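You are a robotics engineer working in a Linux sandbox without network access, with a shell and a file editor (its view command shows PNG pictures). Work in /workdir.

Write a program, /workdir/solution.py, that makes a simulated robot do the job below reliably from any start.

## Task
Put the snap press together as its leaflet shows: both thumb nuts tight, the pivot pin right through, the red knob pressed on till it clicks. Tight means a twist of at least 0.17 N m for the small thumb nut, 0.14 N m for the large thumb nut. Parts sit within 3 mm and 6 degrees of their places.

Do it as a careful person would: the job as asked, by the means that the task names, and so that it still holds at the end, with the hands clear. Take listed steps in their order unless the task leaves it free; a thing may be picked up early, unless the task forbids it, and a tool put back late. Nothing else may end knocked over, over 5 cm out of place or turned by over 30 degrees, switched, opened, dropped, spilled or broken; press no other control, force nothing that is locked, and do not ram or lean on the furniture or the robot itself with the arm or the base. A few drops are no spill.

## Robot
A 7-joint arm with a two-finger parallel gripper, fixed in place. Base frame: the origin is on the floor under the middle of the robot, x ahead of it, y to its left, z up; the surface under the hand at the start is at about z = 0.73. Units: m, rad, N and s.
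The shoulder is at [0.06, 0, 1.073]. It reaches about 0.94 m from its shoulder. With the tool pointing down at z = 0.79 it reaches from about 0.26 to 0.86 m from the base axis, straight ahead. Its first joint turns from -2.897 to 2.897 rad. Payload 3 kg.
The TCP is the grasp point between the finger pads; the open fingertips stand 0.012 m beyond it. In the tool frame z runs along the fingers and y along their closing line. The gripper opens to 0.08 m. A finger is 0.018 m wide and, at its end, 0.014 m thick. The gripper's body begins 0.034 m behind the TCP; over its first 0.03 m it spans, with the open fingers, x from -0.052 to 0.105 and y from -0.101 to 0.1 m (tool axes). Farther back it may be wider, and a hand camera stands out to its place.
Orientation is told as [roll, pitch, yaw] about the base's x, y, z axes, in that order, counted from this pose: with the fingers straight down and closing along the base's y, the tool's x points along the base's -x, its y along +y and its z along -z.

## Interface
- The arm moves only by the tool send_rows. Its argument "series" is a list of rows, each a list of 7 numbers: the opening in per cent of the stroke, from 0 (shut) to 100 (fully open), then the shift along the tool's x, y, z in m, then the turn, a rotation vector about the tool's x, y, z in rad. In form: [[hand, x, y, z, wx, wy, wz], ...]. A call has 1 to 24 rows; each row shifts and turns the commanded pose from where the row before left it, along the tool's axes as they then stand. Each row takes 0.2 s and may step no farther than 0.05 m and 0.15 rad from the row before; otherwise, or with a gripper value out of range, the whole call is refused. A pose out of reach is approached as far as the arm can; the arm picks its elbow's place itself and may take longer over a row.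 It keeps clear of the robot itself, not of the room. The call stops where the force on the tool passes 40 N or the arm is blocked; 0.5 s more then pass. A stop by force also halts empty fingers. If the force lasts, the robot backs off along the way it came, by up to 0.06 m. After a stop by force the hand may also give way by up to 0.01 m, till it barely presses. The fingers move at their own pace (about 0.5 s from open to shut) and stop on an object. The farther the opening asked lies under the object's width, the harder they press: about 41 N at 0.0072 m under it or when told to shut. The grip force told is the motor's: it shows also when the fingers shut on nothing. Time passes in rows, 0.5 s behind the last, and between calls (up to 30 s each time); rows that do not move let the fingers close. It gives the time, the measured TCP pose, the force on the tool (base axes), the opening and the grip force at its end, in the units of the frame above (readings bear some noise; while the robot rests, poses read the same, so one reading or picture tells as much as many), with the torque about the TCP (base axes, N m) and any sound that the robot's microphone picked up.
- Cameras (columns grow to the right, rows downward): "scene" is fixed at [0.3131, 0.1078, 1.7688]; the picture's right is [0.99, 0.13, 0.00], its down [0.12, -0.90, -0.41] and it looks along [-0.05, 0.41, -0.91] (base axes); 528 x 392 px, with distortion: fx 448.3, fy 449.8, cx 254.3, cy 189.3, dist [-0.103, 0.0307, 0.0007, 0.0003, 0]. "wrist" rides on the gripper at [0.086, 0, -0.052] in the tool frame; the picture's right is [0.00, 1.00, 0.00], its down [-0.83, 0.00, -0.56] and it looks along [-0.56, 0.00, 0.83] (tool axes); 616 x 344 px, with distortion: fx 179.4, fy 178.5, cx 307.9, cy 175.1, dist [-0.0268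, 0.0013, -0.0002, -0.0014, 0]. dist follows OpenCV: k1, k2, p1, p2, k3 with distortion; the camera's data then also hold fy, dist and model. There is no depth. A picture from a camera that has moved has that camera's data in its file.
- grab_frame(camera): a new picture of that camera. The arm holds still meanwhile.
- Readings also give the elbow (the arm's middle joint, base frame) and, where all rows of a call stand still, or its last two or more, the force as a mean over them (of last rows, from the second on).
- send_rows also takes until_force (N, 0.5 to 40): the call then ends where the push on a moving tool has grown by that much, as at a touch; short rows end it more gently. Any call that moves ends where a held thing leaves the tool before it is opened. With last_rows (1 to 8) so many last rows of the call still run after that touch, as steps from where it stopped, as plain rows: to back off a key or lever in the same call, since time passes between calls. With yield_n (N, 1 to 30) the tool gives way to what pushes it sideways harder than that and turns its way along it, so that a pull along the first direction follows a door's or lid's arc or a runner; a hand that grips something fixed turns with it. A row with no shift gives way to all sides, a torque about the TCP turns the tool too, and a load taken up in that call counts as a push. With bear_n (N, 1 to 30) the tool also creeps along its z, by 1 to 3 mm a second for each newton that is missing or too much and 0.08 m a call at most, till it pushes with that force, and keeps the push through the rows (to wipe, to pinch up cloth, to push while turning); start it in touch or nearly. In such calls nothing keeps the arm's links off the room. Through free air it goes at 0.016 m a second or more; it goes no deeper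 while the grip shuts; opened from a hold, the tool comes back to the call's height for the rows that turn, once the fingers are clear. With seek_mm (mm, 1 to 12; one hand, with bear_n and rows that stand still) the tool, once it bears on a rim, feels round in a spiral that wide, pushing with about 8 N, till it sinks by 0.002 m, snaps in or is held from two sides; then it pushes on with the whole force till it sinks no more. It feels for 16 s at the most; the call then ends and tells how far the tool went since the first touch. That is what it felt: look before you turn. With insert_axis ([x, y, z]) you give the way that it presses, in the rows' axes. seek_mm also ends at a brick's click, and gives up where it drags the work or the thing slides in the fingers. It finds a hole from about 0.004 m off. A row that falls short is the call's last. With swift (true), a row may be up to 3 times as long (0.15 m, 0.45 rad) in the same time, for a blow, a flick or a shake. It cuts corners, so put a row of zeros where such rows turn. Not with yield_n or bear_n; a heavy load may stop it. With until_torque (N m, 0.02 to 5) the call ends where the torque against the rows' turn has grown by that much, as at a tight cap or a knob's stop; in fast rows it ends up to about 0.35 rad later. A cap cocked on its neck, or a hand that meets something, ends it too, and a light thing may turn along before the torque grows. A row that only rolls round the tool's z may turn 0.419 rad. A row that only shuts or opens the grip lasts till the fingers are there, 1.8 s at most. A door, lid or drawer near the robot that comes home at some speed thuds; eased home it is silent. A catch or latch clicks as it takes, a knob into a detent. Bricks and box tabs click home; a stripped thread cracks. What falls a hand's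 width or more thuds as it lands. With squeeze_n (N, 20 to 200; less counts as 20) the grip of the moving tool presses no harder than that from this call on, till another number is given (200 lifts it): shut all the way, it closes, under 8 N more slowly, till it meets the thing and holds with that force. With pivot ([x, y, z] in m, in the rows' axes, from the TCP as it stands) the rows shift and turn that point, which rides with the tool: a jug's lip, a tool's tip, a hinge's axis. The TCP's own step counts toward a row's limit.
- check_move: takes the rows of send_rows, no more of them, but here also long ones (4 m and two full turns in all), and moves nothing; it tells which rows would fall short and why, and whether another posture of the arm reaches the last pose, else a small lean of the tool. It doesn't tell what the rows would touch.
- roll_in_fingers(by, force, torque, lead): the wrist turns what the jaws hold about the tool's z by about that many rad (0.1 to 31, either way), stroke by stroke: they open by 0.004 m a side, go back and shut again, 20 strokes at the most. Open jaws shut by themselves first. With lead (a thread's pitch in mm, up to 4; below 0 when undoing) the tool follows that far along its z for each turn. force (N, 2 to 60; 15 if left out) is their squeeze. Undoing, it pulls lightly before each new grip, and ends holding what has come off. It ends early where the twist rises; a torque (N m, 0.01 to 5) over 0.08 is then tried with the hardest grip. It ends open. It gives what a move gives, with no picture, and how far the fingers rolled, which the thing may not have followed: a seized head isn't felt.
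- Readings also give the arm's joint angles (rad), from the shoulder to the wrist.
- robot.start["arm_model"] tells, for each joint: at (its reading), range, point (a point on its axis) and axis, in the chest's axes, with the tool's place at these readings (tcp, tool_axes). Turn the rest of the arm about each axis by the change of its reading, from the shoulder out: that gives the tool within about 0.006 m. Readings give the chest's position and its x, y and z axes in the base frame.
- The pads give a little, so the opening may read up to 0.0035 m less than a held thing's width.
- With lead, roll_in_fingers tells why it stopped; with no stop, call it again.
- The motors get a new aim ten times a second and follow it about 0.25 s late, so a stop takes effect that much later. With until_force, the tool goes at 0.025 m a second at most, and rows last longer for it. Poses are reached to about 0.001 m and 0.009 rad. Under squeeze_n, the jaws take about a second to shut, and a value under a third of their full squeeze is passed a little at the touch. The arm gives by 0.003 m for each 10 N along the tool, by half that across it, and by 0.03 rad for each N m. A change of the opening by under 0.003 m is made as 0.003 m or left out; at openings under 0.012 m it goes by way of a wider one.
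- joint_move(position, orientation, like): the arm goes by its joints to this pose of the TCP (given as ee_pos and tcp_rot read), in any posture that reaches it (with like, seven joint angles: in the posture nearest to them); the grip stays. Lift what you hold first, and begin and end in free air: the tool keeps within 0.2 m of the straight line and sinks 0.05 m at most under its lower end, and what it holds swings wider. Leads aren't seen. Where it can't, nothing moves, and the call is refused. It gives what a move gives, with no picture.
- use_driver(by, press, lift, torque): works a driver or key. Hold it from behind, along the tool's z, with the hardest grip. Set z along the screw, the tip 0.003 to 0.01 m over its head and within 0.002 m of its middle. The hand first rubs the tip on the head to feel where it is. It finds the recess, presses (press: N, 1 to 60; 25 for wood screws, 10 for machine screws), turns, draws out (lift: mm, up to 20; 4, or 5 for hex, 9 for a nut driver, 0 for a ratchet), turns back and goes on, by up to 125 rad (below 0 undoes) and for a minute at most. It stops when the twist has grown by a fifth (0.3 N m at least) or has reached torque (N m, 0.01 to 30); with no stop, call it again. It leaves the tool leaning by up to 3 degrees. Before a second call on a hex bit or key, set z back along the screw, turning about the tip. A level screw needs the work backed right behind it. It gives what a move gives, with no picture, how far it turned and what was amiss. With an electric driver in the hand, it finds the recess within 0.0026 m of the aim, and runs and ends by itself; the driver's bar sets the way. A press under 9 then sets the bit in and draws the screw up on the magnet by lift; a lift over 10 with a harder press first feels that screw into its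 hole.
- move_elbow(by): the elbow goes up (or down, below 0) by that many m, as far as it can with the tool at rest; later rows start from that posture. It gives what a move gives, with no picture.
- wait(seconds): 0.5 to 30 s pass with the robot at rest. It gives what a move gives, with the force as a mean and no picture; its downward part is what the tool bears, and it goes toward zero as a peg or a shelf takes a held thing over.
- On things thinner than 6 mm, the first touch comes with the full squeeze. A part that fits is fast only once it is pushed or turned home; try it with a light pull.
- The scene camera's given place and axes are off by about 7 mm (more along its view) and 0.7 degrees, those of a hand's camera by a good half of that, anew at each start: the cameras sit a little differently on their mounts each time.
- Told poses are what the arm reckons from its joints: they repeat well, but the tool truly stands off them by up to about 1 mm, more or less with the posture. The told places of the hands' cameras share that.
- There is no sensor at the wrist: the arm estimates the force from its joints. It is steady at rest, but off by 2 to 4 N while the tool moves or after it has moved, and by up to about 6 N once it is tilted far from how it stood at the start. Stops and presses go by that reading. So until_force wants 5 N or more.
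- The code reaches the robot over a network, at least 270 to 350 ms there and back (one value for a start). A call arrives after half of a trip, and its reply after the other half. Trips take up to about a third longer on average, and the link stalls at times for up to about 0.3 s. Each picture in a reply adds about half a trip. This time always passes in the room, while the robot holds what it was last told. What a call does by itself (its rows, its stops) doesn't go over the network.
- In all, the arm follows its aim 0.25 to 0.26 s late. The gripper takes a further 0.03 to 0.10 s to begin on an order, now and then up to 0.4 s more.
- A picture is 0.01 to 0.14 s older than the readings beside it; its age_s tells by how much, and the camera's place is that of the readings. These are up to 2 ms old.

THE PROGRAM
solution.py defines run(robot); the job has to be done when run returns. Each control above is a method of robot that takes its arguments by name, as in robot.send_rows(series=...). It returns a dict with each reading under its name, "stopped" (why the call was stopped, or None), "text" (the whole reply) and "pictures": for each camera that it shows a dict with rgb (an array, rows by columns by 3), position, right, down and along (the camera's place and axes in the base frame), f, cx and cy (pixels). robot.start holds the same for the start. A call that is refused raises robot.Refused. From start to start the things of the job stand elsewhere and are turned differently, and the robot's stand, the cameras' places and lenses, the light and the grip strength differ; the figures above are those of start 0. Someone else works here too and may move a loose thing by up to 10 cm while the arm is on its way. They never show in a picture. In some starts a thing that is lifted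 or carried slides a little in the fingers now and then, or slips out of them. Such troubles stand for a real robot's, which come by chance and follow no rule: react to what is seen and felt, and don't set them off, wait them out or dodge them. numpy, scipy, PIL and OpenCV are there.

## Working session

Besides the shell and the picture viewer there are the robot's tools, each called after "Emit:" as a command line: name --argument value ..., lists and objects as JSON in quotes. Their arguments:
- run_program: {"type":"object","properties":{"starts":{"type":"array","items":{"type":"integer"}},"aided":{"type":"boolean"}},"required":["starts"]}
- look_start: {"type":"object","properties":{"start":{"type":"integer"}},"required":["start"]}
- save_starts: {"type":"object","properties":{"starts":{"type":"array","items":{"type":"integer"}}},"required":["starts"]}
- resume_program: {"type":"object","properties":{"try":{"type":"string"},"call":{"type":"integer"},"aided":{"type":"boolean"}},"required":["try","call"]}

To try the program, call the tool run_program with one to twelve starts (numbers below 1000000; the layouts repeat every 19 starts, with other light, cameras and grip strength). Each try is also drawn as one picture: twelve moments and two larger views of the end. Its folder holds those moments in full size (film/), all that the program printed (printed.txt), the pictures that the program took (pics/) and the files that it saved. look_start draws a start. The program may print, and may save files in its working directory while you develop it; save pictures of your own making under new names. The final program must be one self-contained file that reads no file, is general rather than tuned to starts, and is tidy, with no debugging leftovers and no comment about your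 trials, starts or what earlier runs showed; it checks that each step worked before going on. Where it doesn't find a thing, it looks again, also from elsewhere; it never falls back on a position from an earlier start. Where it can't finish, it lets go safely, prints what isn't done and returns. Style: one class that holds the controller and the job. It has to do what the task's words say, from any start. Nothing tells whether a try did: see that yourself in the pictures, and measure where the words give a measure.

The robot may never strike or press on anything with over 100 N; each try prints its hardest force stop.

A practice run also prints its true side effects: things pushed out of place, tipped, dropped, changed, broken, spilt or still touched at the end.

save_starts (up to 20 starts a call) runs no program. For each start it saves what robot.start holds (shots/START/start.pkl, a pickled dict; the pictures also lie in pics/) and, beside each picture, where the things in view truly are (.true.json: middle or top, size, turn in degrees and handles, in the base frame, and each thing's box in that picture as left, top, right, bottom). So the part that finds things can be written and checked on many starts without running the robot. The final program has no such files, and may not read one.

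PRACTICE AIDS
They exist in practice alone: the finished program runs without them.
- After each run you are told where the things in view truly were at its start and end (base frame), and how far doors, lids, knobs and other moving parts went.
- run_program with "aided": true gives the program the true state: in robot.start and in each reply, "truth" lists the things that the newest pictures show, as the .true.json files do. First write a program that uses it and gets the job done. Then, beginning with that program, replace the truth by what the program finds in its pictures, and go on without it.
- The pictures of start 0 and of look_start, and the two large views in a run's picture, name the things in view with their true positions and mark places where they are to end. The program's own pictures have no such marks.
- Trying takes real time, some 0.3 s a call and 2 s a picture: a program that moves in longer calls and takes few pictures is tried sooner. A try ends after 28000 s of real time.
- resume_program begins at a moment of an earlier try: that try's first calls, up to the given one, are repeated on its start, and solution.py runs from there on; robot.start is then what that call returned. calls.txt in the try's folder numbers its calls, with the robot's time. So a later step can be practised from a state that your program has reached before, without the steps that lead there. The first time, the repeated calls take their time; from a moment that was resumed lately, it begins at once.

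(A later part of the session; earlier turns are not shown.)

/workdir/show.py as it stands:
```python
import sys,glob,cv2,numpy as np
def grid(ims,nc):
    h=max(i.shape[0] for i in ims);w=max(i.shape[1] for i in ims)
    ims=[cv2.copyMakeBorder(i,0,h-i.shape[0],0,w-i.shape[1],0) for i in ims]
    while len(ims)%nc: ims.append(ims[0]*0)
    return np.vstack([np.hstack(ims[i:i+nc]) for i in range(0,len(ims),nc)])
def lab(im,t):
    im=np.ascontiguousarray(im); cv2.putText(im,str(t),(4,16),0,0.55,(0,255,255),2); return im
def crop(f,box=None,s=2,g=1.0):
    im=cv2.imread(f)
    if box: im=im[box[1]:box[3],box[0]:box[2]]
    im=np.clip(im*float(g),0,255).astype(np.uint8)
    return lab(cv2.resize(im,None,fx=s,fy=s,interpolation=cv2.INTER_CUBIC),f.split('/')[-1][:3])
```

```bash
cd /workdir && sed -n 291,560p src/e_job.py; cat tail.py x1.py ed.py dev.py
```

```text
    def plan(self, part, *without):
        """The best way to take the part straight to its seat."""
        obstacles = self.obstacles(part, *without)
        return carry(part, *(self.station(part, frame, obstacles) for frame in (self.place_of(part), self.seat_of(part))))

    def free_spots(self, obstacles):
        """Bare places on the bench in front of the press, well within reach; the roomiest come first."""
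        spots = apply(self.place_of(BASE), box(np.arange(-0.34, 0.3, 0.02), np.arange(-0.32, -0.13, 0.02), [0]))
        spots[:, 2] = self.ground
        room = cKDTree(thinned(obstacles * [1, 1, 0], 0.005)).query(spots * [1, 1, 0])[0]
        return spots[np.argsort(0.3 * abs(length((spots - self.shoulder)[:, :2]) - 0.56) - np.minimum(room, 0.13))]

    def parking(self, part):
        """The best way to set the part down elsewhere; its cost includes the way on from there."""
        obstacles, seat = self.obstacles(part), self.seat_of(part)
        start, end = (self.station(part, frame, obstacles) for frame in (self.place_of(part), seat))
        spot, routes = self.free_spots(obstacles)[0], []
        for rest in part.rests[:3]:
            for yaw in np.arange(0, 2 * np.pi, 7 if part.round and abs(rest[2, 2]) > 0.99 else np.pi / 6):
                stop = self.station(part, resting(part, rest, spot, yaw), obstacles)
                routes.append(carry(part, start, stop))
                routes[-1].cost += min(carry(part, stop, end).cost, 14 - 4 * rest[2] @ seat[2])
        return min(routes, key=lambda route: route.cost)

    def pick(self, part, route):
        self.opening = route.width + GAP
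        self.travel(shifted(self.place_of(part) @ route.hold, 0.04 * UP))
        views = [self.look()]
        grasp = self.track(part, views) @ route.hold
        self.glide(shifted(grasp, 0.025 * UP))
        if self.advance(grasp, 0.004, 7) > 0.002:
            raise self.lose(part, grasp[:3, 3], 'has something in the way of the fingers')
        views.append(self.look())
        grasp = self.track(part, views) @ route.hold
        if length(grasp[:3, 3] - self.tool[:3, 3]) > 0.001:
            self.glide(grasp)
        off_centre = (invert(self.tool) @ grasp)[:3, 3] * [1, 0, 1]
        self.set_fingers(0)
        if abs(self.width - route.width) > 0.004:
            raise self.lose(part, grasp[:3, 3], 'is not gripped as meant')
        self.held, self.held_width, self.in_hand = part, self.width, pose(off_centre) @ invert(route.hold)
        self.origin = self.things.pop(part.name)[1]
        self.nudge(0.03 * UP)

    def let_go(self):
        part, self.held = self.held, None
        self.note(part, self.tool @ self.in_hand)
        self.set_fingers(self.held_width + GAP)
        self.nudge(0.035 * UP)

    def set_down(self, goal):
        """Sets the held part down, by touch."""
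        self.travel(shifted(goal @ invert(self.in_hand), 0.02 * UP))
        self.measure_hold(self.look())
        self.glide(shifted(goal @ invert(self.in_hand), 0.005 * UP))
        self.advance(goal @ invert(self.in_hand), 0.001, 6, OVERTRAVEL)
        self.let_go()

    def park(self, part):
        route = self.parking(part)
        if route.cost >= OUT_OF_REACH:
            raise self.lose(part, self.place_of(part)[:3, 3], 'lies where the hand cannot get at it')
        self.pick(part, route)
        self.set_down(route.goal)

    def make_room(self, part):
        """Sets the part aside if it is on the press, or if the parts before it would shut it in."""
        frame, obstacles = self.place_of(part), self.obstacles(part)
        before = [apply(self.seat_of(other), other.skin) for other in LEAFLET_ORDER[:LEAFLET_ORDER.index(part)]]
        now, later = ((part.costs + self.station(part, frame, np.vstack([obstacles, *more])).costs).min() for more in ([], before))
        x, y, _ = apply(invert(self.place_of(BASE)) @ frame, part.middle) - PLATE_TOP
        if later > now + PARKING or (abs(x) < 0.1 and abs(y) < 0.065):
            self.park(part)

    def prepare(self, part):
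        """The way to the seat, after moving whatever hinders it much: a neighbour, or the part's own lie."""
        for _ in range(4):
            route = self.plan(part)
            if route.cost < PARKING + 1:
                return route
            ends = np.array([self.place_of(part)[:3, 3], self.seat_of(part)[:3, 3]])
            options = [(self.parking(part).cost, part)]
            options += [(self.plan(part, other).cost + 0.5, other) for other in self.loose()
                        if other is not part and length(ends - self.place_of(other)[:3, 3]).min() < 0.13 + other.radius]
            cost, other = min(options, key=lambda option: option[0])
            if route.cost < min(cost + PARKING, OUT_OF_REACH):
                return route
            self.park(other)
        raise RuntimeError(f'there is no way to bring the {part.name} to its seat')

    # ------------------------------------------------------------ the steps

    def insert(self, part, route):
        """Brings the held part to its seat, feeling for the way in where it catches."""
        seat = self.seat_of(part)
        spin, out = invert(seat) @ route.goal, seat[:3, :3] @ part.out
        self.travel(shifted(route.goal @ invert(self.in_hand), out * (part.entry + 0.025) + part.hover * UP))
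        for _ in range(3):
            self.glide(shifted(self.aim(part, spin), out * (part.entry + 0.006)))
            home = self.aim(part, spin)
            self.glide(shifted(home, out * (part.entry + 0.003)))
            left = self.advance(home, 0.002, 8, OVERTRAVEL)
            if left > part.slack:
                left = (self.tool - self.aim(part, spin))[:3, 3] @ out
            if left > part.slack:
                self.follow([self.command] * 3, bear_n=12, seek_mm=3, insert_axis=(-out @ self.tool[:3, :3]).tolist())
                left = (self.tool - self.aim(part, spin))[:3, 3] @ out
                left += self.advance(shifted(self.command, -out * MM), 0.002, 10, max(left, 0) + OVERTRAVEL) - MM
            if MM - OVERTRAVEL < left < part.slack:
                return
            self.nudge(out * (part.entry + 0.02 - left), 0.005)
        raise RuntimeError(f'the {part.name} does not go home')

    def press_on(self):
        """Presses the held knob harder and harder till it clicks."""
        start = self.force[2]
        for _ in range(12):
            if self.clicked or self.force[2] - start > 26:
                break
            self.nudge(-0.002 * UP, 0.001)
        self.follow(between(self.command, self.tool, 0.002))
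        if not self.clicked:
            self.nudge((KNOB.entry + 0.01) * UP, 0.005)
            raise RuntimeError(f'the {KNOB.name} does not click')

    def fit(self, part):
        route = self.prepare(part)
        self.pick(part, route)
        self.clicked = False
        self.insert(part, route)
        if part is LEVER:
            self.follow([shifted(self.tool, 0.0005 * self.seat_of(part)[:3, 0])])
            self.advance(shifted(self.command, -part.hover * UP), 0.001, 5, 0.001)
        if part is KNOB:
            self.press_on()
        self.let_go()
        self.inspect(part)
        self.fitted.append(part.name)

    def push_through(self):
        """Pushes the pin on with the shut fingers till its head is felt to meet the fork."""
        seat = self.seat_of(PIN)
        home = tool_pose(apply(seat, BEHIND_PIN) + 0.004 * UP, turn_of(self.place_of(BASE))[2] + np.pi / 2)
        self.opening = 0
        self.travel(shifted(home, -0.016 * seat[:3, 2]))
        left = self.advance(home, 0.001, 10, 0.004)
        self.nudge(-0.008 * seat[:3, 2])
        self.nudge(0.035 * UP)
        if abs(left) > 0.002:
            raise RuntimeError(f'the {PIN.name} is not right through')

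    def rolled(self, by, rate):
        count = int(abs(by) / rate) + 1
        return [self.command @ flat(0, 0, 0, by * (i + 1) / count) for i in range(count)]

    def reach_round(self, nut, height, error):
        """Brings the open fingers round the nut, their tips so high over its seat; gives how far they can roll."""
        self.opening = nut.widths[0] + GAP
        place = apply(self.seat_of(nut), (height + FINGERTIP) * UP)
        start, sweep = widest_stroke(place, self.opening, self.obstacles(nut), self.ground, self.shoulder)
        self.travel(shifted(start, error + 0.012 * UP))
        self.advance(shifted(start, error), 0.003, 7)
        return sweep

    def run_down(self, nut, height, angle, error):
        """Turns the nut by the angle in quick strokes with a light grip."""
        sweep = self.reach_round(nut, height, error)
        forth = [self.command] + self.rolled(sweep, 0.4)
        poses = forth + forth[-1:] * 2 + forth[::-1] + forth[:1] * 2
        openings = [nut.widths[0] - 0.004] * (len(forth) + 2) + [self.opening] * (len(forth) + 2)
        count = int(angle / sweep) + 1
        self.follow(poses * count, openings * count)

    def wrench(self, nut, error):
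        """Turns the nut slowly with a deep, full grip; tells whether it stands well over the tight twist."""
        sweep, stops = self.reach_round(nut, NUT_HEIGHT / 2, error), 0
        start, opening = self.command, self.opening
        for _ in range(5):
            self.set_fingers(0)
            stopped = self.follow(self.rolled(min(sweep, 0.6), 0.04), until_torque=TIGHT)
            stops += 'torque' in (stopped or '')
            self.set_fingers(opening)
            if stops == 2:
                return True
            self.glide(start)
        return False

    def tighten(self, nut):
        for _ in range(12):
            proud, error = self.inspect(nut)
            feed = np.clip(proud + 0.0005, 0.0005, 0.002)
            self.run_down(nut, NUT_HEIGHT + max(proud - feed, 0) - 0.0038, 2 * np.pi * feed / nut.pitch, error)
            tight = proud < feed and self.wrench(nut, error)
            self.nudge(0.035 * UP)
            if tight:
                self.inspect(nut)
                return
        raise RuntimeError(f'the {nut.name} does not get tight')

    # ------------------------------------------------------------ the whole job

    def undone(self):
        """The steps that are still to do, in the leaflet's order: (words, part, method) each."""
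        steps = []
        for part in LEAFLET_ORDER:
            if part.name not in self.fitted:
                steps.append((f'fit the {part.name}', part))
            if (part.pitch or part is PIN) and part.name not in self.fastened:
                steps.append((f'fasten the {part.name}', part))
        return steps

    def work(self):
        if BASE.name not in self.things:
            self.survey()
        for part in SEARCH_ORDER:
            if part.name not in self.things:
                self.find(part)
        for part in self.loose()[1:]:
            self.make_room(part)
        for part in LEAFLET_ORDER:
            if part.name not in self.fitted:
                self.fit(part)
            if (part.pitch or part is PIN) and part.name not in self.fastened:
                self.tighten(part) if part.pitch else self.push_through()
                self.fastened.append(part.name)

    def recover(self):
        """Frees the hand after a setback, and checks that the part fitted last has not been knocked off."""
        if self.held:
            self.set_down(self.origin)
        else:
            self.set_fingers(max(self.width, 0.02) + GAP if self.opening < self.width else self.opening)
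            self.nudge(0.05 * UP)
        for part in (SPRING, LEVER):
            if self.fitted[-1] == part.name:
                self.look_from(tool_pose(apply(self.seat_of(part), part.middle) + 0.05 * UP, turn_of(self.place_of(BASE))[2] + np.pi / 2))
                self.inspect(part)

    def withdraw(self):
        """Lets go of anything held, low down, and takes the hand clear of the press."""
        if self.held:
            self.advance(shifted(self.command, -0.3 * UP), 0.004, 6)
            self.let_go()
        self.nudge(UP * max(self.ground + 0.3 - self.command[2, 3], 0.001))

    def build(self):
        for attempt in range(SETBACKS):
            try:
                if attempt:
                    self.recover()
                self.work()
                break
            except (RuntimeError, self.robot.Refused) as setback:
                print(f'Setback: {setback}')
                self.shunned.append(self.tool)
        self.withdraw()
        undone = [words for words, _ in self.undone()]
        print(f'Not done: {", ".join(undone)}.' if undone else 'The press is put together.')


def run(robot):
    PressBuilder(robot).build()


# ================================================================ development only
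import os, pickle, time, functools
np.set_printoptions(precision=2, suppress=True, linewidth=170)
LOG = open('log.txt', 'w'); TILES = []; ME = [None]; NCALL = [0]
ALL = {p.name: p for p in (BASE, LEAFLET, STAND, *LEAFLET_ORDER)}
def log(*a): print(*a, file=LOG, flush=True)
def fmt(M): return f'{(M[:3,3]*1000).round(2)}{np.degrees(turn_of(M)).round(1)}'
def inp(M):
    me = ME[0]
    return fmt(invert(me.place_of(BASE)) @ M) if me and 'base' in me.things else fmt(M)
def tile(view, items, text, size=300):
    px = np.vstack([project(view, apply(F, S.edges[:, :3])) for S, F in items[:1]])
    if not len(px): return
    lo = np.maximum(px.min(0) - 14, 0).astype(int); hi = np.minimum(px.max(0) + 14, view.image.shape[1::-1]).astype(int)
    im = np.clip(view.image[lo[1]:hi[1], lo[0]:hi[0], ::-1] * 1.3, 0, 255).astype(np.uint8)
    if im.size == 0: return
    k = size / max(im.shape[:2]); im = cv2.resize(im, None, fx=k, fy=k, interpolation=cv2.INTER_CUBIC)
    for p in outline(view, *items[0], items[1:])[1]:
        q = (p - lo + .5) * k - .5; cv2.circle(im, (int(q[0] * 8), int(q[1] * 8)), 5, (255, 0, 255), -1, cv2.LINE_AA, 3)
    out = np.zeros((size, size, 3), np.uint8); out[:min(size, im.shape[0]), :min(size, im.shape[1])] = im[:size, :size]
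    cv2.putText(out, text, (2, 12), 0, 0.42, (0, 255, 255), 1); os.makedirs('tiles', exist_ok=True)
    TILES.append(0); cv2.imwrite(f'tile_{NCALL[0]:04d}_{len(TILES):03d}.jpg', out)
_fit_pose, _search, _colour_fit, _fit_edges = fit_pose, search, colour_fit, fit_edges; QUIET = [0]
def fit_pose(views, part, frame, spreads, known=(), *a, **k):
    F, s = _fit_pose(views, part, frame, spreads, known, *a, **k)
    if not QUIET[0]:
        T = ME[0].tool[:3, :3]; d = (apply(F, part.middle) - apply(frame, part.middle)) @ T * 1000
        r = np.degrees(turn_of(F @ invert(frame)) @ T)
        log(f'    fit {part.name} s={s:.2f} d(tool)={d} r={r.round(1)} -> {inp(F)}')
        tile(views[-1], [(part, F), *known], f'{NCALL[0]} {part.name} {s:.2f}')
    return F, s
_refit = refit
def refit(view, part, frame, spreads, shifts, known, axes):
    QUIET[0] += 1; t = time.process_time()
    s0 = _fit_pose([view], part, frame, spreads, known, (2, 1.5, 1.5), axes)[1]
    F, s = _refit(view, part, frame, spreads, shifts, known, axes); QUIET[0] -= 1
    d = (apply(F, part.middle) - apply(frame, part.middle)) @ axes * 1000; r = np.degrees(turn_of(F @ invert(frame)) @ axes)
    log(f'    refit {part.name} s={s:.2f}' + (f' MOVED from {s0:.2f}' if s != s0 else '') + f' d={d} r={r.round(1)} -> {inp(F)} {time.process_time()-t:.1f}s')
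    tile(view, [(part, F), *known], f'{NCALL[0]} {part.name} {s:.2f}')
    return F, s
def fit_edges(views, part, place, spreads, *a, **k):
    v, s = _fit_edges(views, part, place, spreads, *a, **k)
    if len(spreads) == 3: log(f'    register {s:.2f}', (-v @ ME[0].place_of(BASE)[:3, :3] * 1000).round(1))
    if len(spreads) > 6: log(f'    bundle {s:.2f}', (v * 1000).round(1))
    return v, s
def colour_fit(*a):
    c = _colour_fit(*a)
    if not QUIET[0]: log(f'    colour {c:.2f}')
    return c
def search(views, part, known, areas):
    QUIET[0] += 1; t = time.process_time(); m, F = _search(views, part, known, areas); QUIET[0] -= 1
    log(f'    search {part.name} {m:.2f} {inp(F) if F is not None else None} {time.process_time()-t:.1f}s'); return m, F
class Spy:
    def __init__(s, robot): s.robot = robot; s.start = robot.start; s.Refused = robot.Refused
    def __getattr__(s, name):
        def call(**k):
            NCALL[0] += 1
            try: r = getattr(s.robot, name)(**k)
            except Exception as e: log('  REFUSED', name, str(e)[:300]); raise
            if name == 'grab_frame':
                p = r['pictures'][k['camera']]
                pickle.dump((state(ME[0], True), {a: b for a, b in p.items() if a != 'rgb'}, r.get('truth')), open(f'look_{NCALL[0]:04d}.pkl', 'wb'))
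                return r
            o = {a: b for a, b in k.items() if a != 'series'}
            if 'ee_pos' in r and name != 'wait':
                T = pose(r['ee_pos'], Rotation.from_euler('xyz', r['tcp_rot']).as_matrix() @ FINGERS_DOWN)
                me = ME[0]; P = invert(me.place_of(BASE)) if me and 'base' in me.things else np.eye(4)
                odd = [l for l in r['text'].split('\n') if l.split(':')[0] not in ('mean force',"joints allow a turn about the tool's z of",'time_s','ee_pos','tcp_rot','contact_force','torque','width','finger_force','joint angles','elbow','chest position','chest axes')]
                log(f"  #{NCALL[0]} t{r['time_s']:.0f} {name if name != 'send_rows' else len(k['series'])} {o or ''} p={apply(P, T[:3,3])*1000} F={(P[:3,:3] @ r['contact_force']).round(1)} Tz={r['torque'][2]:.2f} w={r['width']*1000:.1f}/{r['finger_force']:.0f} {(r['stopped'] or '').split('; the commanded pose now')[0].replace('the force on the tool changed by as much as was asked','TOUCH')} {' '.join(l for l in odd if l != r['stopped'] and l != 'stopped: %s' % r['stopped'])[:400]}")
            return r
        return call
def state(me, small=False):
    d = {k: v for k, v in vars(me).items() if k != 'robot' and not (small and k == 'clutter')}
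    d['things'] = {n: f for n, (p, f) in me.things.items()}; d['held'] = me.held and me.held.name
    return d
def save(me, label):
    pickle.dump((NCALL[0], state(me)), open(f'state_{NCALL[0]:04d}.pkl', 'wb')); log(f'== {label} state {NCALL[0]}')
def restore(me, blob):
    NCALL[0], d = pickle.loads(blob); vars(me).update(d)
    me.things = {n: (ALL[n], f) for n, f in d['things'].items()}; me.held = d['held'] and ALL[d['held']]
def wrap(name):
    f = getattr(PressBuilder, name)
    @functools.wraps(f)
    def g(me, *a, **k):
        t = time.process_time(); label = name + ' ' + ' '.join(getattr(x, 'name', '') for x in a)
        if name in SAVED: save(me, label)
        try: r = f(me, *a, **k)
        except RuntimeError as e: log(' !!', label, e); raise
        if name in ('advance', 'inspect'): log(f'    {name} -> {1000*(r if name == "advance" else r[0]):.1f}')
        if hasattr(r, 'hold'):
            l = np.degrees(length(tool_angles(r.goal @ r.hold)[0])); h = np.degrees(tool_angles(invert(me.place_of(BASE)) @ r.goal @ r.hold)[1]) - 90
            log(f' {label}: cost {r.cost:.2f} w{r.width*1000:.0f} hold {r.hold[:3,3]*1000} goal {inp(r.goal)} lean {l:.0f} heading {h:.0f} ({time.process_time()-t:.1f}s)')
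        return r
    setattr(PressBuilder, name, g)
SAVED = 'tighten', 'fit', 'find', 'press_on', 'push_through', 'recover'
for _n in SAVED + ('plan', 'parking', 'park', 'advance', 'inspect', 'work'):
    if hasattr(PressBuilder, _n): wrap(_n)
def begin(robot):
    me = ME[0] = PressBuilder.__new__(PressBuilder)
    if BLOB: me.robot = Spy(robot); restore(me, BLOB); ('ee_pos' in robot.start) and me.take_in(robot.start); vars(me).setdefault('command', me.tool)
    else: me.__init__(Spy(robot))
    return me
def run(robot):
    me = begin(robot)
    try: me.build()
    finally: save(me, 'end')
def sub(path, a, b):
    path='/workdir/src/'+path; s=open(path).read(); assert s.count(a)==1, (path,s.count(a),a); open(path,'w').write(s.replace(a,b))
def block(path, start, end, new):
    """replace from the line that starts with `start` up to (not including) the one that starts with `end`"""
    path='/workdir/src/'+path; s=open(path).read(); i=s.index(start); j=s.index(end,i+1) if end else len(s); open(path,'w').write(s[:i]+new+s[j:])
import os
os.environ['OMP_NUM_THREADS']=os.environ['OPENBLAS_NUM_THREADS']='1'
import sys,glob,json,pickle,time
for f in sorted(glob.glob('/workdir/src/*.py')): exec(compile(open(f).read(),f,'exec'))
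from show import grid,lab,crop
from geo import camjson
np.set_printoptions(precision=2,suppress=True,linewidth=170)
NAMES={'holder':'die holder','die':'lower die','guide':'hem guide','small':'small thumb nut','head':'press head','large':'large thumb nut','spring':'return spring','ram':'press ram','lever':'press lever','pin':'pivot pin','knob':'palm knob'}
def truth(s): return {t['name']:t for t in json.load(open(f'/workdir/shots/{s%19}/pics/000_scene.true.json'))['things']}
def draw(view,items,scale=3,box=None,pad=25,gain=1.0,size=None):
    if box is None:
        px=np.vstack([project(view,apply(F,np.vstack(S.corners))) for S,F in items[:1]])
        box=(*np.maximum(px.min(0)-pad,0).astype(int),*np.minimum(px.max(0)+pad,view.image.shape[1::-1]).astype(int))
    im=np.clip(view.image[box[1]:box[3],box[0]:box[2],::-1]*gain,0,255).astype(np.uint8)
    if im.size==0: return np.zeros((10,10,3),np.uint8)
    if size: scale=size/max(im.shape[:2])
    im=cv2.resize(im,None,fx=scale,fy=scale,interpolation=cv2.INTER_CUBIC)
    for S,F in items:
        for p in outline(view,S,F,[it for it in items if it[1] is not F])[1]:
            q=(p-box[:2]+.5)*scale-.5
            cv2.circle(im,(int(q[0]*8),int(q[1]*8)),6,(255,0,255),-1,cv2.LINE_AA,3)
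    return im

PARTS=dict(head=HEAD,guide=GUIDE,large=LARGE_NUT,knob=KNOB,lever=LEVER,holder=HOLDER,pin=PIN,small=SMALL_NUT,die=DIE,ram=RAM,spring=SPRING)
def load_survey(s,run='008'):
    T,out=pickle.load(open(f'/workdir/runs/{run}_start{s}/survey.pkl','rb'))
    views=[make_view(p) for p,_,_ in out];M=invert(out[0][1])@views[0].camera
    for v,(p,tool,w) in zip(views,out): v.blockers=hand_shapes(tool,w);v.tool=tool
    def place(x): return T@pose(x[:3],x[3:6]),[v.tool@M@pose(x[6:9],x[9:]) for v in views]
    x,sup=fit_edges(views,BASE,place,[.02,.02,.01,.003,.003,.1]+[.004]*3+[.01]*3,reaches=(14,10,8,6,4,3,2,1.5,1.5))
    return place(x)[0],views
ALL={p.name:p for p in (BASE,LEAFLET,STAND,*LEAFLET_ORDER)}
def fmt(M): return f'{(M[:3,3]*1000).round(2)}{np.degrees(turn_of(M)).round(1)}'
def state(run,n):
    st=pickle.load(open(f'/workdir/runs/{run}/state_{n:04d}.pkl','rb'))[1];st['things']={k:(ALL[k],f) for k,f in st['things'].items()};return SimpleNamespace(**st)
def look(run,n):
    """the state and the view at the grab_frame call n"""
    st,j,tr=pickle.load(open(f'/workdir/runs/{run}/look_{n:04d}.pkl','rb'));st['things']={k:(ALL[k],f) for k,f in st['things'].items()}
    st['held']=st['held'] and ALL[st['held']];me=PressBuilder.__new__(PressBuilder);vars(me).update(st);me.truth=tr;me.clutter=np.zeros((0,3))
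    for f in glob.glob(f'/workdir/runs/{run}/pics/*.json'):
        if 'true' in f: continue
        q=json.load(open(f))
        if np.allclose(q['position'],j['position'],atol=1e-6) and q.get('age_s')==j.get('age_s'): break
    else: raise KeyError(n)
    j['rgb']=cv2.imread(f[:-4]+'png')[...,::-1].copy();v=make_view(j);v.file=f[:-4]+'png'
    if 'wrist' in f: v.tool=me.tool;v.camera=me.tool@me.mount;v.blockers=hand_shapes(me.tool,me.width)
    return me,v
```

View /workdir/start0/pics/000_scene.png

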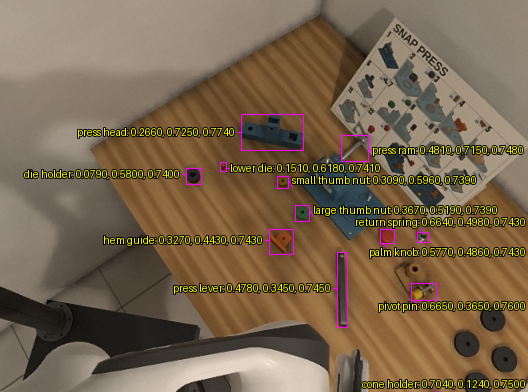

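```bash
cd /workdir && nproc && free -g && ls runs | tail -30 && ls runs/017_start21 | head -30 && cat lg.py sm.py tq.py tl.py && python3 tq.py 017 | cut -c1-260 | head -70
```

```text
2
               total        used        free      shared  buff/cache   available
Mem:               3           0           3           0           0           3
Swap:              0           0           0
008_start13
008_start17
008_start3
008_start4
008_start9
009_start1
009_start12
010_start1
011_start12
012_start12
012_start5
013_start5
014_start5
015_start0
015_start1
015_start12
015_start5
016_start1
016_start12
016_start9
017_start19
017_start20
017_start21
017_start22
017_start23
017_start24
017_start25
017_start26
017_start27
017_start28
calls.txt
film
film.png
log.txt
look_0001.pkl
look_0004.pkl
look_0007.pkl
look_0010.pkl
look_0013.pkl
look_0016.pkl
look_0019.pkl
look_0022.pkl
look_0025.pkl
look_0028.pkl
look_0034.pkl
look_0038.pkl
look_0044.pkl
look_0052.pkl
look_0056.pkl
look_0061.pkl
look_0069.pkl
look_0073.pkl
look_0078.pkl
look_0081.pkl
look_0087.pkl
look_0090.pkl
look_0094.pkl
look_0099.pkl
look_0102.pkl
look_0108.pkl
import sys,re
# lg.py run from to [regex]
d=sys.argv[1];a,b=int(sys.argv[2]),int(sys.argv[3]);pat=sys.argv[4] if len(sys.argv)>4 else '.'
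n=0
for l in open(f'/workdir/runs/{d}/log.txt'):
    m=re.match(r'  #(\d+)',l)
    if m: n=int(m.group(1))
    if a<=n<=b and re.search(pat,l):
        l=re.sub(r'\s+',' ',l.strip()).replace('[ ','[').replace(' ]',']').replace("'",'').replace('. ',' ').replace('.]',']').replace('roll_in_fingers','ROLL').replace('until_force','uf')
        l=re.sub(r'(\d\.\d\d)\d+',r'\1',l)
        print(l[:330])
import sys,re,glob
# summary of each step: time, inspect values
for d in sorted(glob.glob(f'/workdir/runs/{sys.argv[1]}*')):
    print('---',d.split('/')[-1]);cur=None;out=[];t=0
    for l in open(d+'/log.txt'):
        m=re.match(r'  #\d+ t(\d+)',l)
        if m: t=int(m.group(1))
        if l.startswith('=='):
            w=l.split();out.append([f"{w[1]} {' '.join(w[2:-2])} #{w[-1]} t{t}:"])
        elif out:
            if 'inspect ->' in l: out[-1].append('i'+l.split()[-1]+f'({sup},{col})')
            elif 'advance ->' in l: out[-1].append('a'+l.split()[-1])
            elif 'seek_mm' in l: out[-1].append('SEEK')
            elif 'until_torque' in l: out[-1].append('T' if 'torque grew' in l else 't')
            elif l.startswith(' !!') and 'work' not in l: out[-1].append('!!')
            elif l.startswith(' parking'): pass
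            elif l.startswith(' plan'): cost=l.split('cost ')[1].split()[0]
            m=re.search(r'fit .* s=([\d.]+)',l)
            if m: sup=m.group(1)[1:]
            if 'MOVED' in l: out[-1].append('M'+re.sub(r'\s+',',',re.search(r'd=\[\s*(.*?)\s*\]',l).group(1)))
            if 'colour' in l: col=l.split()[-1].replace('0.','.')
    for o in out:
        s=' '.join(o)
        if re.search(sys.argv[2] if len(sys.argv)>2 else '.',s): print(s[:420])
import sys,re,glob
for d in sorted(glob.glob(f'/workdir/runs/{sys.argv[1]}*')):
    L=[l for l in open(d+'/log.txt')];out=''
    for i,l in enumerate(L):
        if l.startswith('== tighten'): out+='\n  '+l.split()[2]+':'
        if 'inspect ->' in l and out and not out.endswith('|'): out+='|'
        if 'until_torque' in l:
            g=lambda x: float(re.search(r'Tz=(\S+)',x).group(1))
            m=re.search(r'stopped in row (\d+)',l)
            out+=f" {'T'+m.group(1) if m else round(100*(g(l)-g(L[i+1])))}"
    print(d.split('/')[-1],out[:520])
import sys,glob,cv2,numpy as np
from show import grid
# tl.py run_dir from to [cols]
d=sys.argv[1];a,b=int(sys.argv[2]),int(sys.argv[3])
fs=[f for f in sorted(glob.glob(d+'/tile_*.jpg')) if a<=int(f.split('_')[-2])<=b]
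cv2.imwrite('/workdir/v/a.png',grid([cv2.imread(f) for f in fs],int(sys.argv[4]) if len(sys.argv)>4 else 5));print(len(fs))
017_start19 
  small:| -13 8 -4 -12 13| 17 13 15 19 27| 35 14 30 24 T9| 38 22 T9 33 21| T9 18 18 25 13| 8 11 16 11 12| 0 23 20 17 15| 12 8 18 8 33| 9 8 2 7 -6| 2 10 8 9 4
  small:| 4 11 1 4 4| 2 -1 -9 -5 T3| 2 2 -1 18 3| 6 1 -1 1 -3| -13 -11 4 3 3| 1 4 -10 1 -2| 4 0 -7 1 0| -2 T5 T3|
  large:| 1 1 -1 0 18| 29 T8 T7|
017_start20 
  small:| -1 -1 -2 -3 -2| 9 12 12 8 5| 0 -1 0 -4 -8| -6 5 -2 -1 0| 4 8 4 -5 4| 8 10 10 7 6| 14 14 T3 T3|
  large:| T8 T8|
017_start21 
  small:| -1 -5 0 2 -2| 53 T7 T7|
  large:| 4 2 2 2 0| 1 5 5 T9 T8|
017_start22 
  small:| -3 0 -2 1 1| 23 21 25 24 T8| 15 8 12 9 13| 13 11 6 8 10| 0 5 5 6 6| -1 2 1 -1 -2| -2 1 -1 -4 -4| -5 -10 -2 1 -4| -7 0 0 -8 1| 0 -11 -5 0 4
  small:| -6 6 3 -5 6| 7 7 0 7 7| 7 2 8 -1 5| 5 4 7 2 6| -4 1 11 1 0| 11 5 17 3 8| 13 13 13 T3 12| 15 12 10 T3 T3|
  large:| 7 3 2 5 3| 7 T3 T3|
017_start23 
  small:| -2 -2 -1 3 0| T8 T7|
  large:| T2 T3|
017_start24 
  small:| 1 0 3 2 -1| 24 28 24 24 18| 15 11 19 12 12| 7 -6 3 10 -1| -1 2 4 -4 5| 4 -1 -1 7 7| 8 10 5 9 2| 7 2 2 7 9| 6 11 13 12 14| 13 T3 12 7 16
  small:| 4 T3 5 17 6| T3 17 4 17 7| 15 T7 22 22 18| 5 T4 13 T4|
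  large:| T6 T6|
017_start25 
017_start26 
  small:| -1 4 0 -1 2| 9 7 -1 5 1| -2 -2 -4 9 0| 8 4 10 6 2| 14 0 7 13 6| T3 5 11 14 11| 19 17 T4 T4|
  large:| T2 T2|
017_start27 
017_start28 
  small:| -2 1 1 -3 -2| 24 12 4 9 27| 13 11 0 8 6| -5 -4 -3 -3 0| -9 T3 0 -5 -5| -14 -1 1 -3 2| -3 T3 6 -3 3| -1 7 1 2 5| 6 -1 0 -1 T3| T3 4 T3|
  large:| 3 4 1 5 7| 1 2 13 13 T6| 12 T3 T3|
```

```bash
cd /workdir && grep -h "roll_in_fingers" runs/*/log.txt | cut -c1-520 | head -40
```

```text
  #178 t291 roll_in_fingers {'by': 1.0, 'force': 15, 'torque': 0.25, 'lead': 1.0} p=[-0.77 55.28 58.18] F=[-1.5 -0.2 -2.3] Tz=0.06 w=37.7  fingers rolled: 0.995 strokes: 1
  #181 t310 roll_in_fingers {'by': 3, 'force': 15, 'torque': 0.25, 'lead': 1.0} p=[ 0.13 55.58 57.98] F=[-5.  -2.5 -0.4] Tz=-0.09 w=37.7  fingers rolled: 3.002 strokes: 2
  #184 t362 roll_in_fingers {'by': 12, 'force': 15, 'torque': 0.25, 'lead': 1.0} p=[-0.16 55.57 56.58] F=[-2.5 -0.9 -1.9] Tz=0.13 w=37.7  fingers rolled: 12.008 strokes: 5
  #187 t426 roll_in_fingers {'by': 31, 'force': 15, 'torque': 0.25, 'lead': 1.0} p=[ 0.34 55.37 54.98] F=[-4.   3.9 -0.1] Tz=-0.04 w=37.7  fingers rolled: 16.581 strokes: 6
  #134 t267 roll_in_fingers {'by': 2.6, 'force': 15, 'torque': 0.238, 'lead': 1.0} p=[-0.33 55.44 54.57] F=[-3.   1.3  0.4] Tz=-0.12 w=38.0  fingers rolled: 2.601 strokes: 2
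  #136 t280 roll_in_fingers {'by': 2.6, 'force': 15, 'torque': 0.238, 'lead': 1.0} p=[ 0.17 54.45 54.57] F=[-1.6  0.3 -0.3] Tz=0.04 w=37.7  fingers rolled: 2.601 strokes: 2
  #138 t294 roll_in_fingers {'by': 2.6, 'force': 15, 'torque': 0.238, 'lead': 1.0} p=[-0.03 55.95 54.47] F=[-3.4  1.3 -0.3] Tz=0.05 w=37.7  fingers rolled: 2.601 strokes: 2
  #140 t307 roll_in_fingers {'by': 2.6, 'force': 15, 'torque': 0.238, 'lead': 1.0} p=[ 0.17 56.24 54.17] F=[-1.6 -0.2 -0.1] Tz=0.01 w=37.7  fingers rolled: 2.601 strokes: 2
  #142 t321 roll_in_fingers {'by': 2.6, 'force': 15, 'torque': 0.238, 'lead': 1.0} p=[-0.33 55.44 53.67] F=[-2.6  0.2 -0.4] Tz=0.11 w=37.7  fingers rolled: 2.601 strokes: 2
  #144 t334 roll_in_fingers {'by': 2.6, 'force': 15, 'torque': 0.238, 'lead': 1.0} p=[-0.53 54.64 54.47] F=[-1.9  1.  -1.7] Tz=-0.09 w=37.7  fingers rolled: 2.601 strokes: 2
  #146 t348 roll_in_fingers {'by': 2.6, 'force': 15, 'torque': 0.238, 'lead': 1.0} p=[-0.03 56.24 51.87] F=[-3.2 -0.1 -0. ] Tz=0.00 w=38.0  fingers rolled: 2.601 strokes: 2
  #148 t361 roll_in_fingers {'by': 2.6, 'force': 15, 'torque': 0.238, 'lead': 1.0} p=[-0.33 55.14 51.87] F=[-2.7  0.7 -0.5] Tz=0.00 w=37.7  fingers rolled: 2.601 strokes: 2
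  #150 t375 roll_in_fingers {'by': 2.6, 'force': 15, 'torque': 0.238, 'lead': 1.0} p=[-0.43 54.74 52.77] F=[-1.9  1.3 -0.4] Tz=0.10 w=37.7  fingers rolled: 2.601 strokes: 2
  #152 t388 roll_in_fingers {'by': 2.6, 'force': 15, 'torque': 0.238, 'lead': 1.0} p=[ 0.27 55.74 51.97] F=[-4.   0.5 -0.9] Tz=0.05 w=37.7  fingers rolled: 2.601 strokes: 2
  #154 t402 roll_in_fingers {'by': 2.6, 'force': 15, 'torque': 0.238, 'lead': 1.0} p=[-0.13 55.34 51.87] F=[-2.8  0.2  1.2] Tz=-0.10 w=37.7  fingers rolled: 2.601 strokes: 2
  #156 t416 roll_in_fingers {'by': 2.6, 'force': 15, 'torque': 0.238, 'lead': 1.0} p=[-0.42 54.04 52.07] F=[-2.   0.7 -1.1] Tz=-0.10 w=37.7  fingers rolled: 2.601 strokes: 2
  #158 t429 roll_in_fingers {'by': 2.6, 'force': 15, 'torque': 0.238, 'lead': 1.0} p=[ 0.07 55.64 51.97] F=[-3.4 -0.   0.5] Tz=-0.01 w=37.7  fingers rolled: 2.601 strokes: 2
  #160 t443 roll_in_fingers {'by': 2.6, 'force': 15, 'torque': 0.238, 'lead': 1.0} p=[-0.13 55.34 52.37] F=[-1.3 -0.9 -2.6] Tz=-0.11 w=37.7  fingers rolled: 2.601 strokes: 2
  #162 t467 roll_in_fingers {'by': 2.6, 'force': 15, 'torque': 0.238, 'lead': 1.0} p=[ 0.37 56.24 51.97] F=[-4.7  0.9 -0.9] Tz=-0.20 w=37.7  fingers rolled: 2.601 strokes: 4
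  #164 t489 roll_in_fingers {'by': 2.6, 'force': 15, 'torque': 0.238, 'lead': 1.0} p=[ 0.57 55.54 51.87] F=[-4.4 -0.9 -1. ] Tz=-0.16 w=37.7 the twist at the wrist rose to the torque asked for fingers rolled: 0.855 strokes: 2
  #122 t260 roll_in_fingers {'by': 2.6, 'force': 15, 'torque': 0.238, 'lead': 1.0} p=[-0.41 55.46 55.16] F=[0.1 0.1 0.5] Tz=-0.14 w=37.7  fingers rolled: 2.601 strokes: 2
  #124 t273 roll_in_fingers {'by': 2.6, 'force': 15, 'torque': 0.238, 'lead': 1.0} p=[-0.11 55.16 55.07] F=[-0.5  1.2  0.6] Tz=-0.14 w=37.7  fingers rolled: 2.601 strokes: 2
  #126 t286 roll_in_fingers {'by': 2.6, 'force': 15, 'torque': 0.238, 'lead': 1.0} p=[-0.31 55.26 54.76] F=[-1.5 -0.4 -1. ] Tz=-0.14 w=37.7  fingers rolled: 2.601 strokes: 2
  #128 t299 roll_in_fingers {'by': 2.6, 'force': 15, 'torque': 0.238, 'lead': 1.0} p=[-0.81 54.76 53.37] F=[ 0.4  0.5 -0.1] Tz=-0.14 w=37.7  fingers rolled: 2.601 strokes: 2
  #130 t312 roll_in_fingers {'by': 2.6, 'force': 15, 'torque': 0.238, 'lead': 1.0} p=[ 0.39 55.65 52.86] F=[-0.4  1.  -0.3] Tz=-0.12 w=37.7  fingers rolled: 2.601 strokes: 2
  #132 t325 roll_in_fingers {'by': 2.6, 'force': 15, 'torque': 0.238, 'lead': 1.0} p=[ 0.29 55.85 53.26] F=[-0.6  0.5 -0.8] Tz=-0.17 w=37.7  fingers rolled: 2.601 strokes: 2
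  #134 t338 roll_in_fingers {'by': 2.6, 'force': 15, 'torque': 0.238, 'lead': 1.0} p=[-0.11 55.05 53.27] F=[ 0.5 -0.1 -0.4] Tz=-0.10 w=37.7  fingers rolled: 2.601 strokes: 2
  #136 t351 roll_in_fingers {'by': 2.6, 'force': 15, 'torque': 0.238, 'lead': 1.0} p=[-0.51 55.15 52.16] F=[-0.4  0.7  0.7] Tz=-0.05 w=37.7  fingers rolled: 2.601 strokes: 2
  #138 t364 roll_in_fingers {'by': 2.6, 'force': 15, 'torque': 0.238, 'lead': 1.0} p=[ 0.39 55.65 52.86] F=[-1.   0.   0.1] Tz=-0.22 w=37.7  fingers rolled: 2.601 strokes: 2
  #140 t377 roll_in_fingers {'by': 2.6, 'force': 15, 'torque': 0.238, 'lead': 1.0} p=[ 0.09 55.45 52.76] F=[-0.9 -0.1  1.1] Tz=-0.11 w=37.7  fingers rolled: 2.601 strokes: 2
  #142 t390 roll_in_fingers {'by': 2.6, 'force': 15, 'torque': 0.238, 'lead': 1.0} p=[ 0.09 55.45 52.66] F=[-1.2  0.3  0.6] Tz=-0.04 w=37.7  fingers rolled: 2.601 strokes: 2
  #144 t403 roll_in_fingers {'by': 2.6, 'force': 15, 'torque': 0.238, 'lead': 1.0} p=[-0.41 55.25 52.46] F=[0.2 0.5 0.5] Tz=-0.06 w=37.7  fingers rolled: 2.601 strokes: 2
  #146 t415 roll_in_fingers {'by': 2.6, 'force': 15, 'torque': 0.238, 'lead': 1.0} p=[-0.61 54.35 52.57] F=[-1.1  1.8 -0.3] Tz=-0.09 w=37.7  fingers rolled: 2.601 strokes: 2
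  #148 t428 roll_in_fingers {'by': 2.6, 'force': 15, 'torque': 0.238, 'lead': 1.0} p=[-0.11 55.35 53.16] F=[-0.2  0.5  0.5] Tz=-0.06 w=37.7  fingers rolled: 2.601 strokes: 2
  #150 t442 roll_in_fingers {'by': 2.6, 'force': 15, 'torque': 0.238, 'lead': 1.0} p=[ 0.09 55.65 52.46] F=[-0.9  0.8  1.1] Tz=-0.09 w=37.0  fingers rolled: 2.601 strokes: 2
  #152 t457 roll_in_fingers {'by': 2.6, 'force': 15, 'torque': 0.238, 'lead': 1.0} p=[ 0.19 56.15 52.66] F=[0.3 1.  0.6] Tz=-0.07 w=38.1  fingers rolled: 2.601 strokes: 2
  #154 t479 roll_in_fingers {'by': 2.6, 'force': 15, 'torque': 0.238, 'lead': 1.0} p=[ 0.29 55.95 52.16] F=[-1.5  1.  -0. ] Tz=-0.13 w=38.1  fingers rolled: 2.601 strokes: 3
  #156 t501 roll_in_fingers {'by': 2.6, 'force': 15, 'torque': 0.238, 'lead': 1.0} p=[-0.51 55.05 52.87] F=[-1.4  0.2  0.4] Tz=-0.11 w=38.1  fingers rolled: 2.601 strokes: 3
  #158 t516 roll_in_fingers {'by': 2.6, 'force': 15, 'torque': 0.238, 'lead': 1.0} p=[-0.01 56.05 52.76] F=[-0.6  0.7  0.2] Tz=-0.14 w=38.1  fingers rolled: 2.601 strokes: 2
  #160 t531 roll_in_fingers {'by': 2.6, 'force': 15, 'torque': 0.238, 'lead': 1.0} p=[ 0.59 56.65 53.16] F=[-0.7  0.4 -0.3] Tz=-0.11 w=38.1  fingers rolled: 2.601 strokes: 2
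```

```bash
cd /workdir && grep -n "== " runs/017_start24/log.txt | head -30; python3 lg.py 017_start24 190 300 | cut -c1-220 | head -90
```

```text
29:== fit die holder state 31
63:== fit lower die state 58
92:== fit hem guide state 79
121:== fit small thumb nut state 102
148:== tighten small thumb nut state 123
521:== recover  state 447
524:== tighten small thumb nut state 449
663:== fit press head state 569
691:== fit large thumb nut state 591
720:== tighten large thumb nut state 612
803:== fit return spring state 676
810:== recover  state 679
813:== find return spring state 681
818:== fit return spring state 690
849:== fit press ram state 713
879:== fit press lever state 735
913:== fit pivot pin state 760
945:== push_through  state 784
951:== fit palm knob state 788
976:== press_on  state 807
990:== end state 818
#190 t447 3 p=[-0.19 55.9 46.65] F=[0.4 1.6 -2.4] Tz=0.05 w=24.3/24
#191 t450 9 {until_torque: 0.38} p=[-0.19 55.9 46.65] F=[0.9 1.2 -0.3] Tz=0.20 w=23.8/24
#192 t451 3 p=[-0.19 56 46.65] F=[0.3 1.3 -0.5] Tz=-0.08 w=34.8/0
#193 t453 3 p=[-0.79 55.7 46.75] F=[0.3 1.3 0.7] Tz=-0.07 w=34.8/0
#194 t454 3 p=[-0.19 55.7 47.05] F=[2 1.1 0.3] Tz=0.01 w=24.3/24
#195 t458 9 {until_torque: 0.38} p=[-0.29 55.8 47.05] F=[2.1 0.5 -1.2] Tz=0.31 w=23.8/24
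#196 t459 3 p=[-0.29 55.8 46.95] F=[1.3 0.2 -1.1] Tz=0.07 w=34.8/0
#197 t461 3 p=[-0.89 55.3 46.85] F=[-0.2 1 -0.9] Tz=0.01 w=34.8/0
#198 t462 3 p=[-0.19 55.2 46.95] F=[1.7 0.8 -0.7] Tz=-0.01 w=24.3/24
#199 t465 9 {until_torque: 0.38} p=[-0.29 55.5 46.95] F=[1.1 1.8 -0.5] Tz=0.25 w=23.8/24
#200 t467 3 p=[-0.29 55.5 46.95] F=[0.7 1.1 -0.5] Tz=0.01 w=34.8/0
#201 t468 3 p=[-0.69 55.3 46.95] F=[1.1 0.6 0.3] Tz=0.04 w=34.8/0
#202 t470 3 p=[-0.19 55.3 47.15] F=[1.5 0.6 0.5] Tz=0.08 w=24.3/24
#203 t473 9 {until_torque: 0.38} p=[-0.29 55.3 47.05] F=[1.8 1.6 -0.6] Tz=0.18 w=23.8/24
#204 t474 3 p=[-0.29 55.3 47.05] F=[1.4 1.5 -0.6] Tz=0.00 w=34.8/0
#205 t476 3 p=[-0.39 55.4 47.15] F=[1.5 0.9 0.2] Tz=0.03 w=34.8/0
#206 t477 3 p=[-0.48 55.27 81.25] F=[0.7 2.2 -1.2] Tz=-0.13 w=34.8/0
register 0.86 [-0.5 -0.2 -0.5]
refit small thumb nut s=0.81 d=[0.2 0.2 0] r=[-0 0 0] -> [-0.14 56.25 26][-0 0 74.7] 0.1s
colour 0.94
inspect -> 0.0
#209 t482 8 p=[-0.68 55.99 64.55] F=[0.9 0.8 -0.3] Tz=0.04 w=34.8/0
#210 t484 5 {uf: 7} p=[-0.59 55.5 51.95] F=[0.8 0.9 0.1] Tz=0.15 w=34.8/0
advance -> 0.3
#211 t491 24 p=[-0.29 56.1 52.35] F=[1.3 -1.5 -1.1] Tz=-0.01 w=23.6/18
#212 t497 24 p=[-0.39 55.9 52.65] F=[0.3 2.1 1] Tz=-0.05 w=34.8/0
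#213 t503 22 p=[-0.69 55.9 52.35] F=[0.9 0.9 -0.9] Tz=0.10 w=34.8/0
#214 t506 9 p=[-0.09 55.89 59.15] F=[0 1.2 -0.8] Tz=-0.03 w=34.8/0
#215 t508 5 {uf: 7} p=[-0.19 55.7 46.65] F=[-0.7 1.2 -2.4] Tz=0.01 w=34.8/0
advance -> 0.2
#216 t510 3 p=[-0.19 55.6 46.65] F=[0.1 0.9 -2.2] Tz=-0.02 w=24.3/24
#217 t512 9 {until_torque: 0.38} p=[-0.19 55.8 46.65] F=[1 1.6 -0.2] Tz=0.41 w=23.8/24
#218 t514 3 p=[-0.19 55.8 46.65] F=[1.8 1.7 -0.1] Tz=0.26 w=34.8/0
#219 t515 3 p=[-0.69 55.8 46.75] F=[1.8 1.4 -0.1] Tz=0.02 w=34.8/0
#220 t517 3 p=[-0.19 55.8 46.65] F=[4.1 1.1 -0] Tz=-0.02 w=24.3/24
#221 t520 9 {until_torque: 0.38} p=[-0.19 56.1 46.65] F=[3.1 2.8 -0.9] Tz=0.17 w=23.8/24
#222 t522 3 p=[-0.19 56.1 46.65] F=[1.4 0.9 -0.5] Tz=0.06 w=34.8/0
#223 t524 3 p=[-0.59 56.1 46.75] F=[1.2 1 0] Tz=0.05 w=34.8/0
#224 t525 3 p=[-0.29 56.1 46.65] F=[2.8 0.8 -0.4] Tz=0.13 w=24.3/24
#225 t528 9 {until_torque: 0.38} p=[-0.19 56.1 46.65] F=[0.5 0.2 0.2] Tz=0.26 w=23.8/24
#226 t530 3 p=[-0.19 56.1 46.65] F=[0.1 0.1 0.1] Tz=0.07 w=34.8/0
#227 t531 3 p=[-0.09 56.1 46.65] F=[1.1 1.3 -1] Tz=0.08 w=34.8/0
#228 t533 3 p=[-0.19 56.1 46.55] F=[1.3 1.2 -1] Tz=0.21 w=24.3/24
#229 t536 9 {until_torque: 0.38} p=[-0.19 56.2 46.55] F=[1.1 0.6 -0.1] Tz=0.17 w=23.8/24
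#230 t537 3 p=[-0.19 56.2 46.55] F=[1.1 0.8 -0.3] Tz=0.05 w=34.8/0
#231 t539 3 p=[-0.69 56.2 46.65] F=[1.3 0.5 -1.3] Tz=0.05 w=34.8/0
#232 t540 3 p=[-0.19 56.2 46.55] F=[4 0.9 -1] Tz=-0.01 w=24.3/24
#233 t543 9 {until_torque: 0.38} p=[-0.19 56.2 46.55] F=[0.2 1.2 0.1] Tz=0.10 w=23.8/24
#234 t545 3 p=[-0.19 56.1 46.55] F=[0.3 1.4 -0.3] Tz=-0.02 w=34.8/0
#235 t546 3 p=[-0.39 56.2 46.55] F=[1.7 -0.3 -0] Tz=-0.20 w=34.8/0
#236 t548 3 p=[-0.58 56.37 81.95] F=[1.8 0.6 -1.4] Tz=-0.25 w=34.8/0
register 0.84 [-0.3 0.2 -0.7]
refit small thumb nut s=0.77 d=[0.24 0.31 0.07] r=[-0 -0 0] -> [-0.24 56.32 26.07][-0 -0 74.7] 0.2s
colour 0.95
inspect -> 0.1
#239 t552 8 p=[0.02 56.19 64.35] F=[1.7 0.8 -0.7] Tz=-0.07 w=34.8/0
#240 t554 5 {uf: 7} p=[-0.09 55.9 51.75] F=[1.3 0.7 -0.1] Tz=0.09 w=34.8/0
advance -> 0.3
#241 t562 24 p=[-0.19 55.9 51.65] F=[0.9 -0.5 -2.7] Tz=-0.18 w=23.7/18
#242 t570 24 p=[-0.79 55.5 51.65] F=[0.9 2.4 -0.8] Tz=0.07 w=34.8/0
#243 t577 24 p=[-0.29 56.4 52.25] F=[0.1 2.1 -0.7] Tz=0.07 w=24.1/20
#244 t579 8 p=[-0.59 56.2 52.05] F=[0.5 1.2 -0.7] Tz=0.00 w=34.8/0
#245 t582 9 p=[-0.29 56.39 59.15] F=[0.3 1.1 -0.9] Tz=-0.06 w=34.8/0
#246 t584 5 {uf: 7} p=[-0.69 56.8 46.55] F=[1.6 1.7 0] Tz=0.02 w=34.8/0
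advance -> 0.3
#247 t585 3 p=[-0.39 56.8 46.55] F=[3.2 1.8 -0.2] Tz=0.02 w=24.1/25
#248 t588 9 {until_torque: 0.38} p=[-0.29 56.4 46.55] F=[1.6 2.3 -0.6] Tz=0.09 w=23.8/24
#249 t590 3 p=[-0.29 56.4 46.55] F=[1.3 2.5 -0.7] Tz=0.02 w=34.8/0
#250 t591 3 p=[-0.69 55.8 46.65] F=[0.5 2.4 1.5] Tz=-0.23 w=34.8/0
#251 t593 3 p=[-0.19 55.6 46.65] F=[2.6 -0.6 1.8] Tz=-0.16 w=24.1/24
#252 t596 9 {until_torque: 0.38} p=[-0.19 56.1 46.65] F=[1.6 0.4 -1.9] Tz=-0.16 w=23.8/24
#253 t598 3 p=[-0.19 56.1 46.65] F=[1 0.4 -2] Tz=-0.10 w=34.8/0
#254 t600 3 p=[-0.69 56.1 46.75] F=[0.5 1.9 -1.2] Tz=-0.12 w=34.8/0
#255 t601 3 p=[-0.19 56.1 46.75] F=[0.7 1.2 -1.1] Tz=0.04 w=24.1/24
#256 t604 9 {until_torque: 0.38} p=[-0.29 56 46.75] F=[1.4 0.9 -1] Tz=-0.06 w=23.8/24
#257 t606 3 p=[-0.29 56 46.75] F=[1.2 0.8 -1] Tz=-0.09 w=34.8/0
#258 t607 3 p=[-0.49 55.8 46.65] F=[0.9 0.7 -0.6] Tz=-0.01 w=34.8/0
#259 t609 3 p=[-0.19 55.7 46.65] F=[2.4 0.9 -0.7] Tz=0.01 w=24.1/24
#260 t612 9 {until_torque: 0.38} p=[-0.29 55.8 46.55] F=[0.6 1.2 -0.8] Tz=0.11 w=23.8/24
#261 t614 3 p=[-0.29 55.7 46.55] F=[0.8 0.9 -0.8] Tz=0.01 w=34.8/0
#262 t615 3 p=[-0.49 55.8 46.55] F=[1.7 1 -1.1] Tz=0.08 w=34.8/0
#263 t617 3 p=[-0.19 55.8 46.65] F=[2 0.8 -0.7] Tz=0.11 w=24.1/24
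#264 t620 9 {until_torque: 0.38} p=[-0.19 56.3 46.75] F=[1.8 -0 0.2] Tz=-0.06 w=23.8/24
#265 t622 3 p=[-0.19 56.2 46.75] F=[1.3 0.1 0.2] Tz=-0.05 w=34.8/0
#266 t623 3 p=[-0.49 56 46.75] F=[0.5 1 -1.2] Tz=-0.03 w=34.8/0
#267 t625 3 p=[-0.48 55.87 81.55] F=[-0.4 1.3 -0.8] Tz=-0.17 w=34.8/0
register 0.85 [-0.3 -0.4 -0.6]
refit small thumb nut s=0.81 d=[0.12 0.21 0.02] r=[-0 0 -0] -> [-0.17 56.17 26.02][-0 0 74.7] 0.3s
colour 0.94
inspect -> 0.0
```

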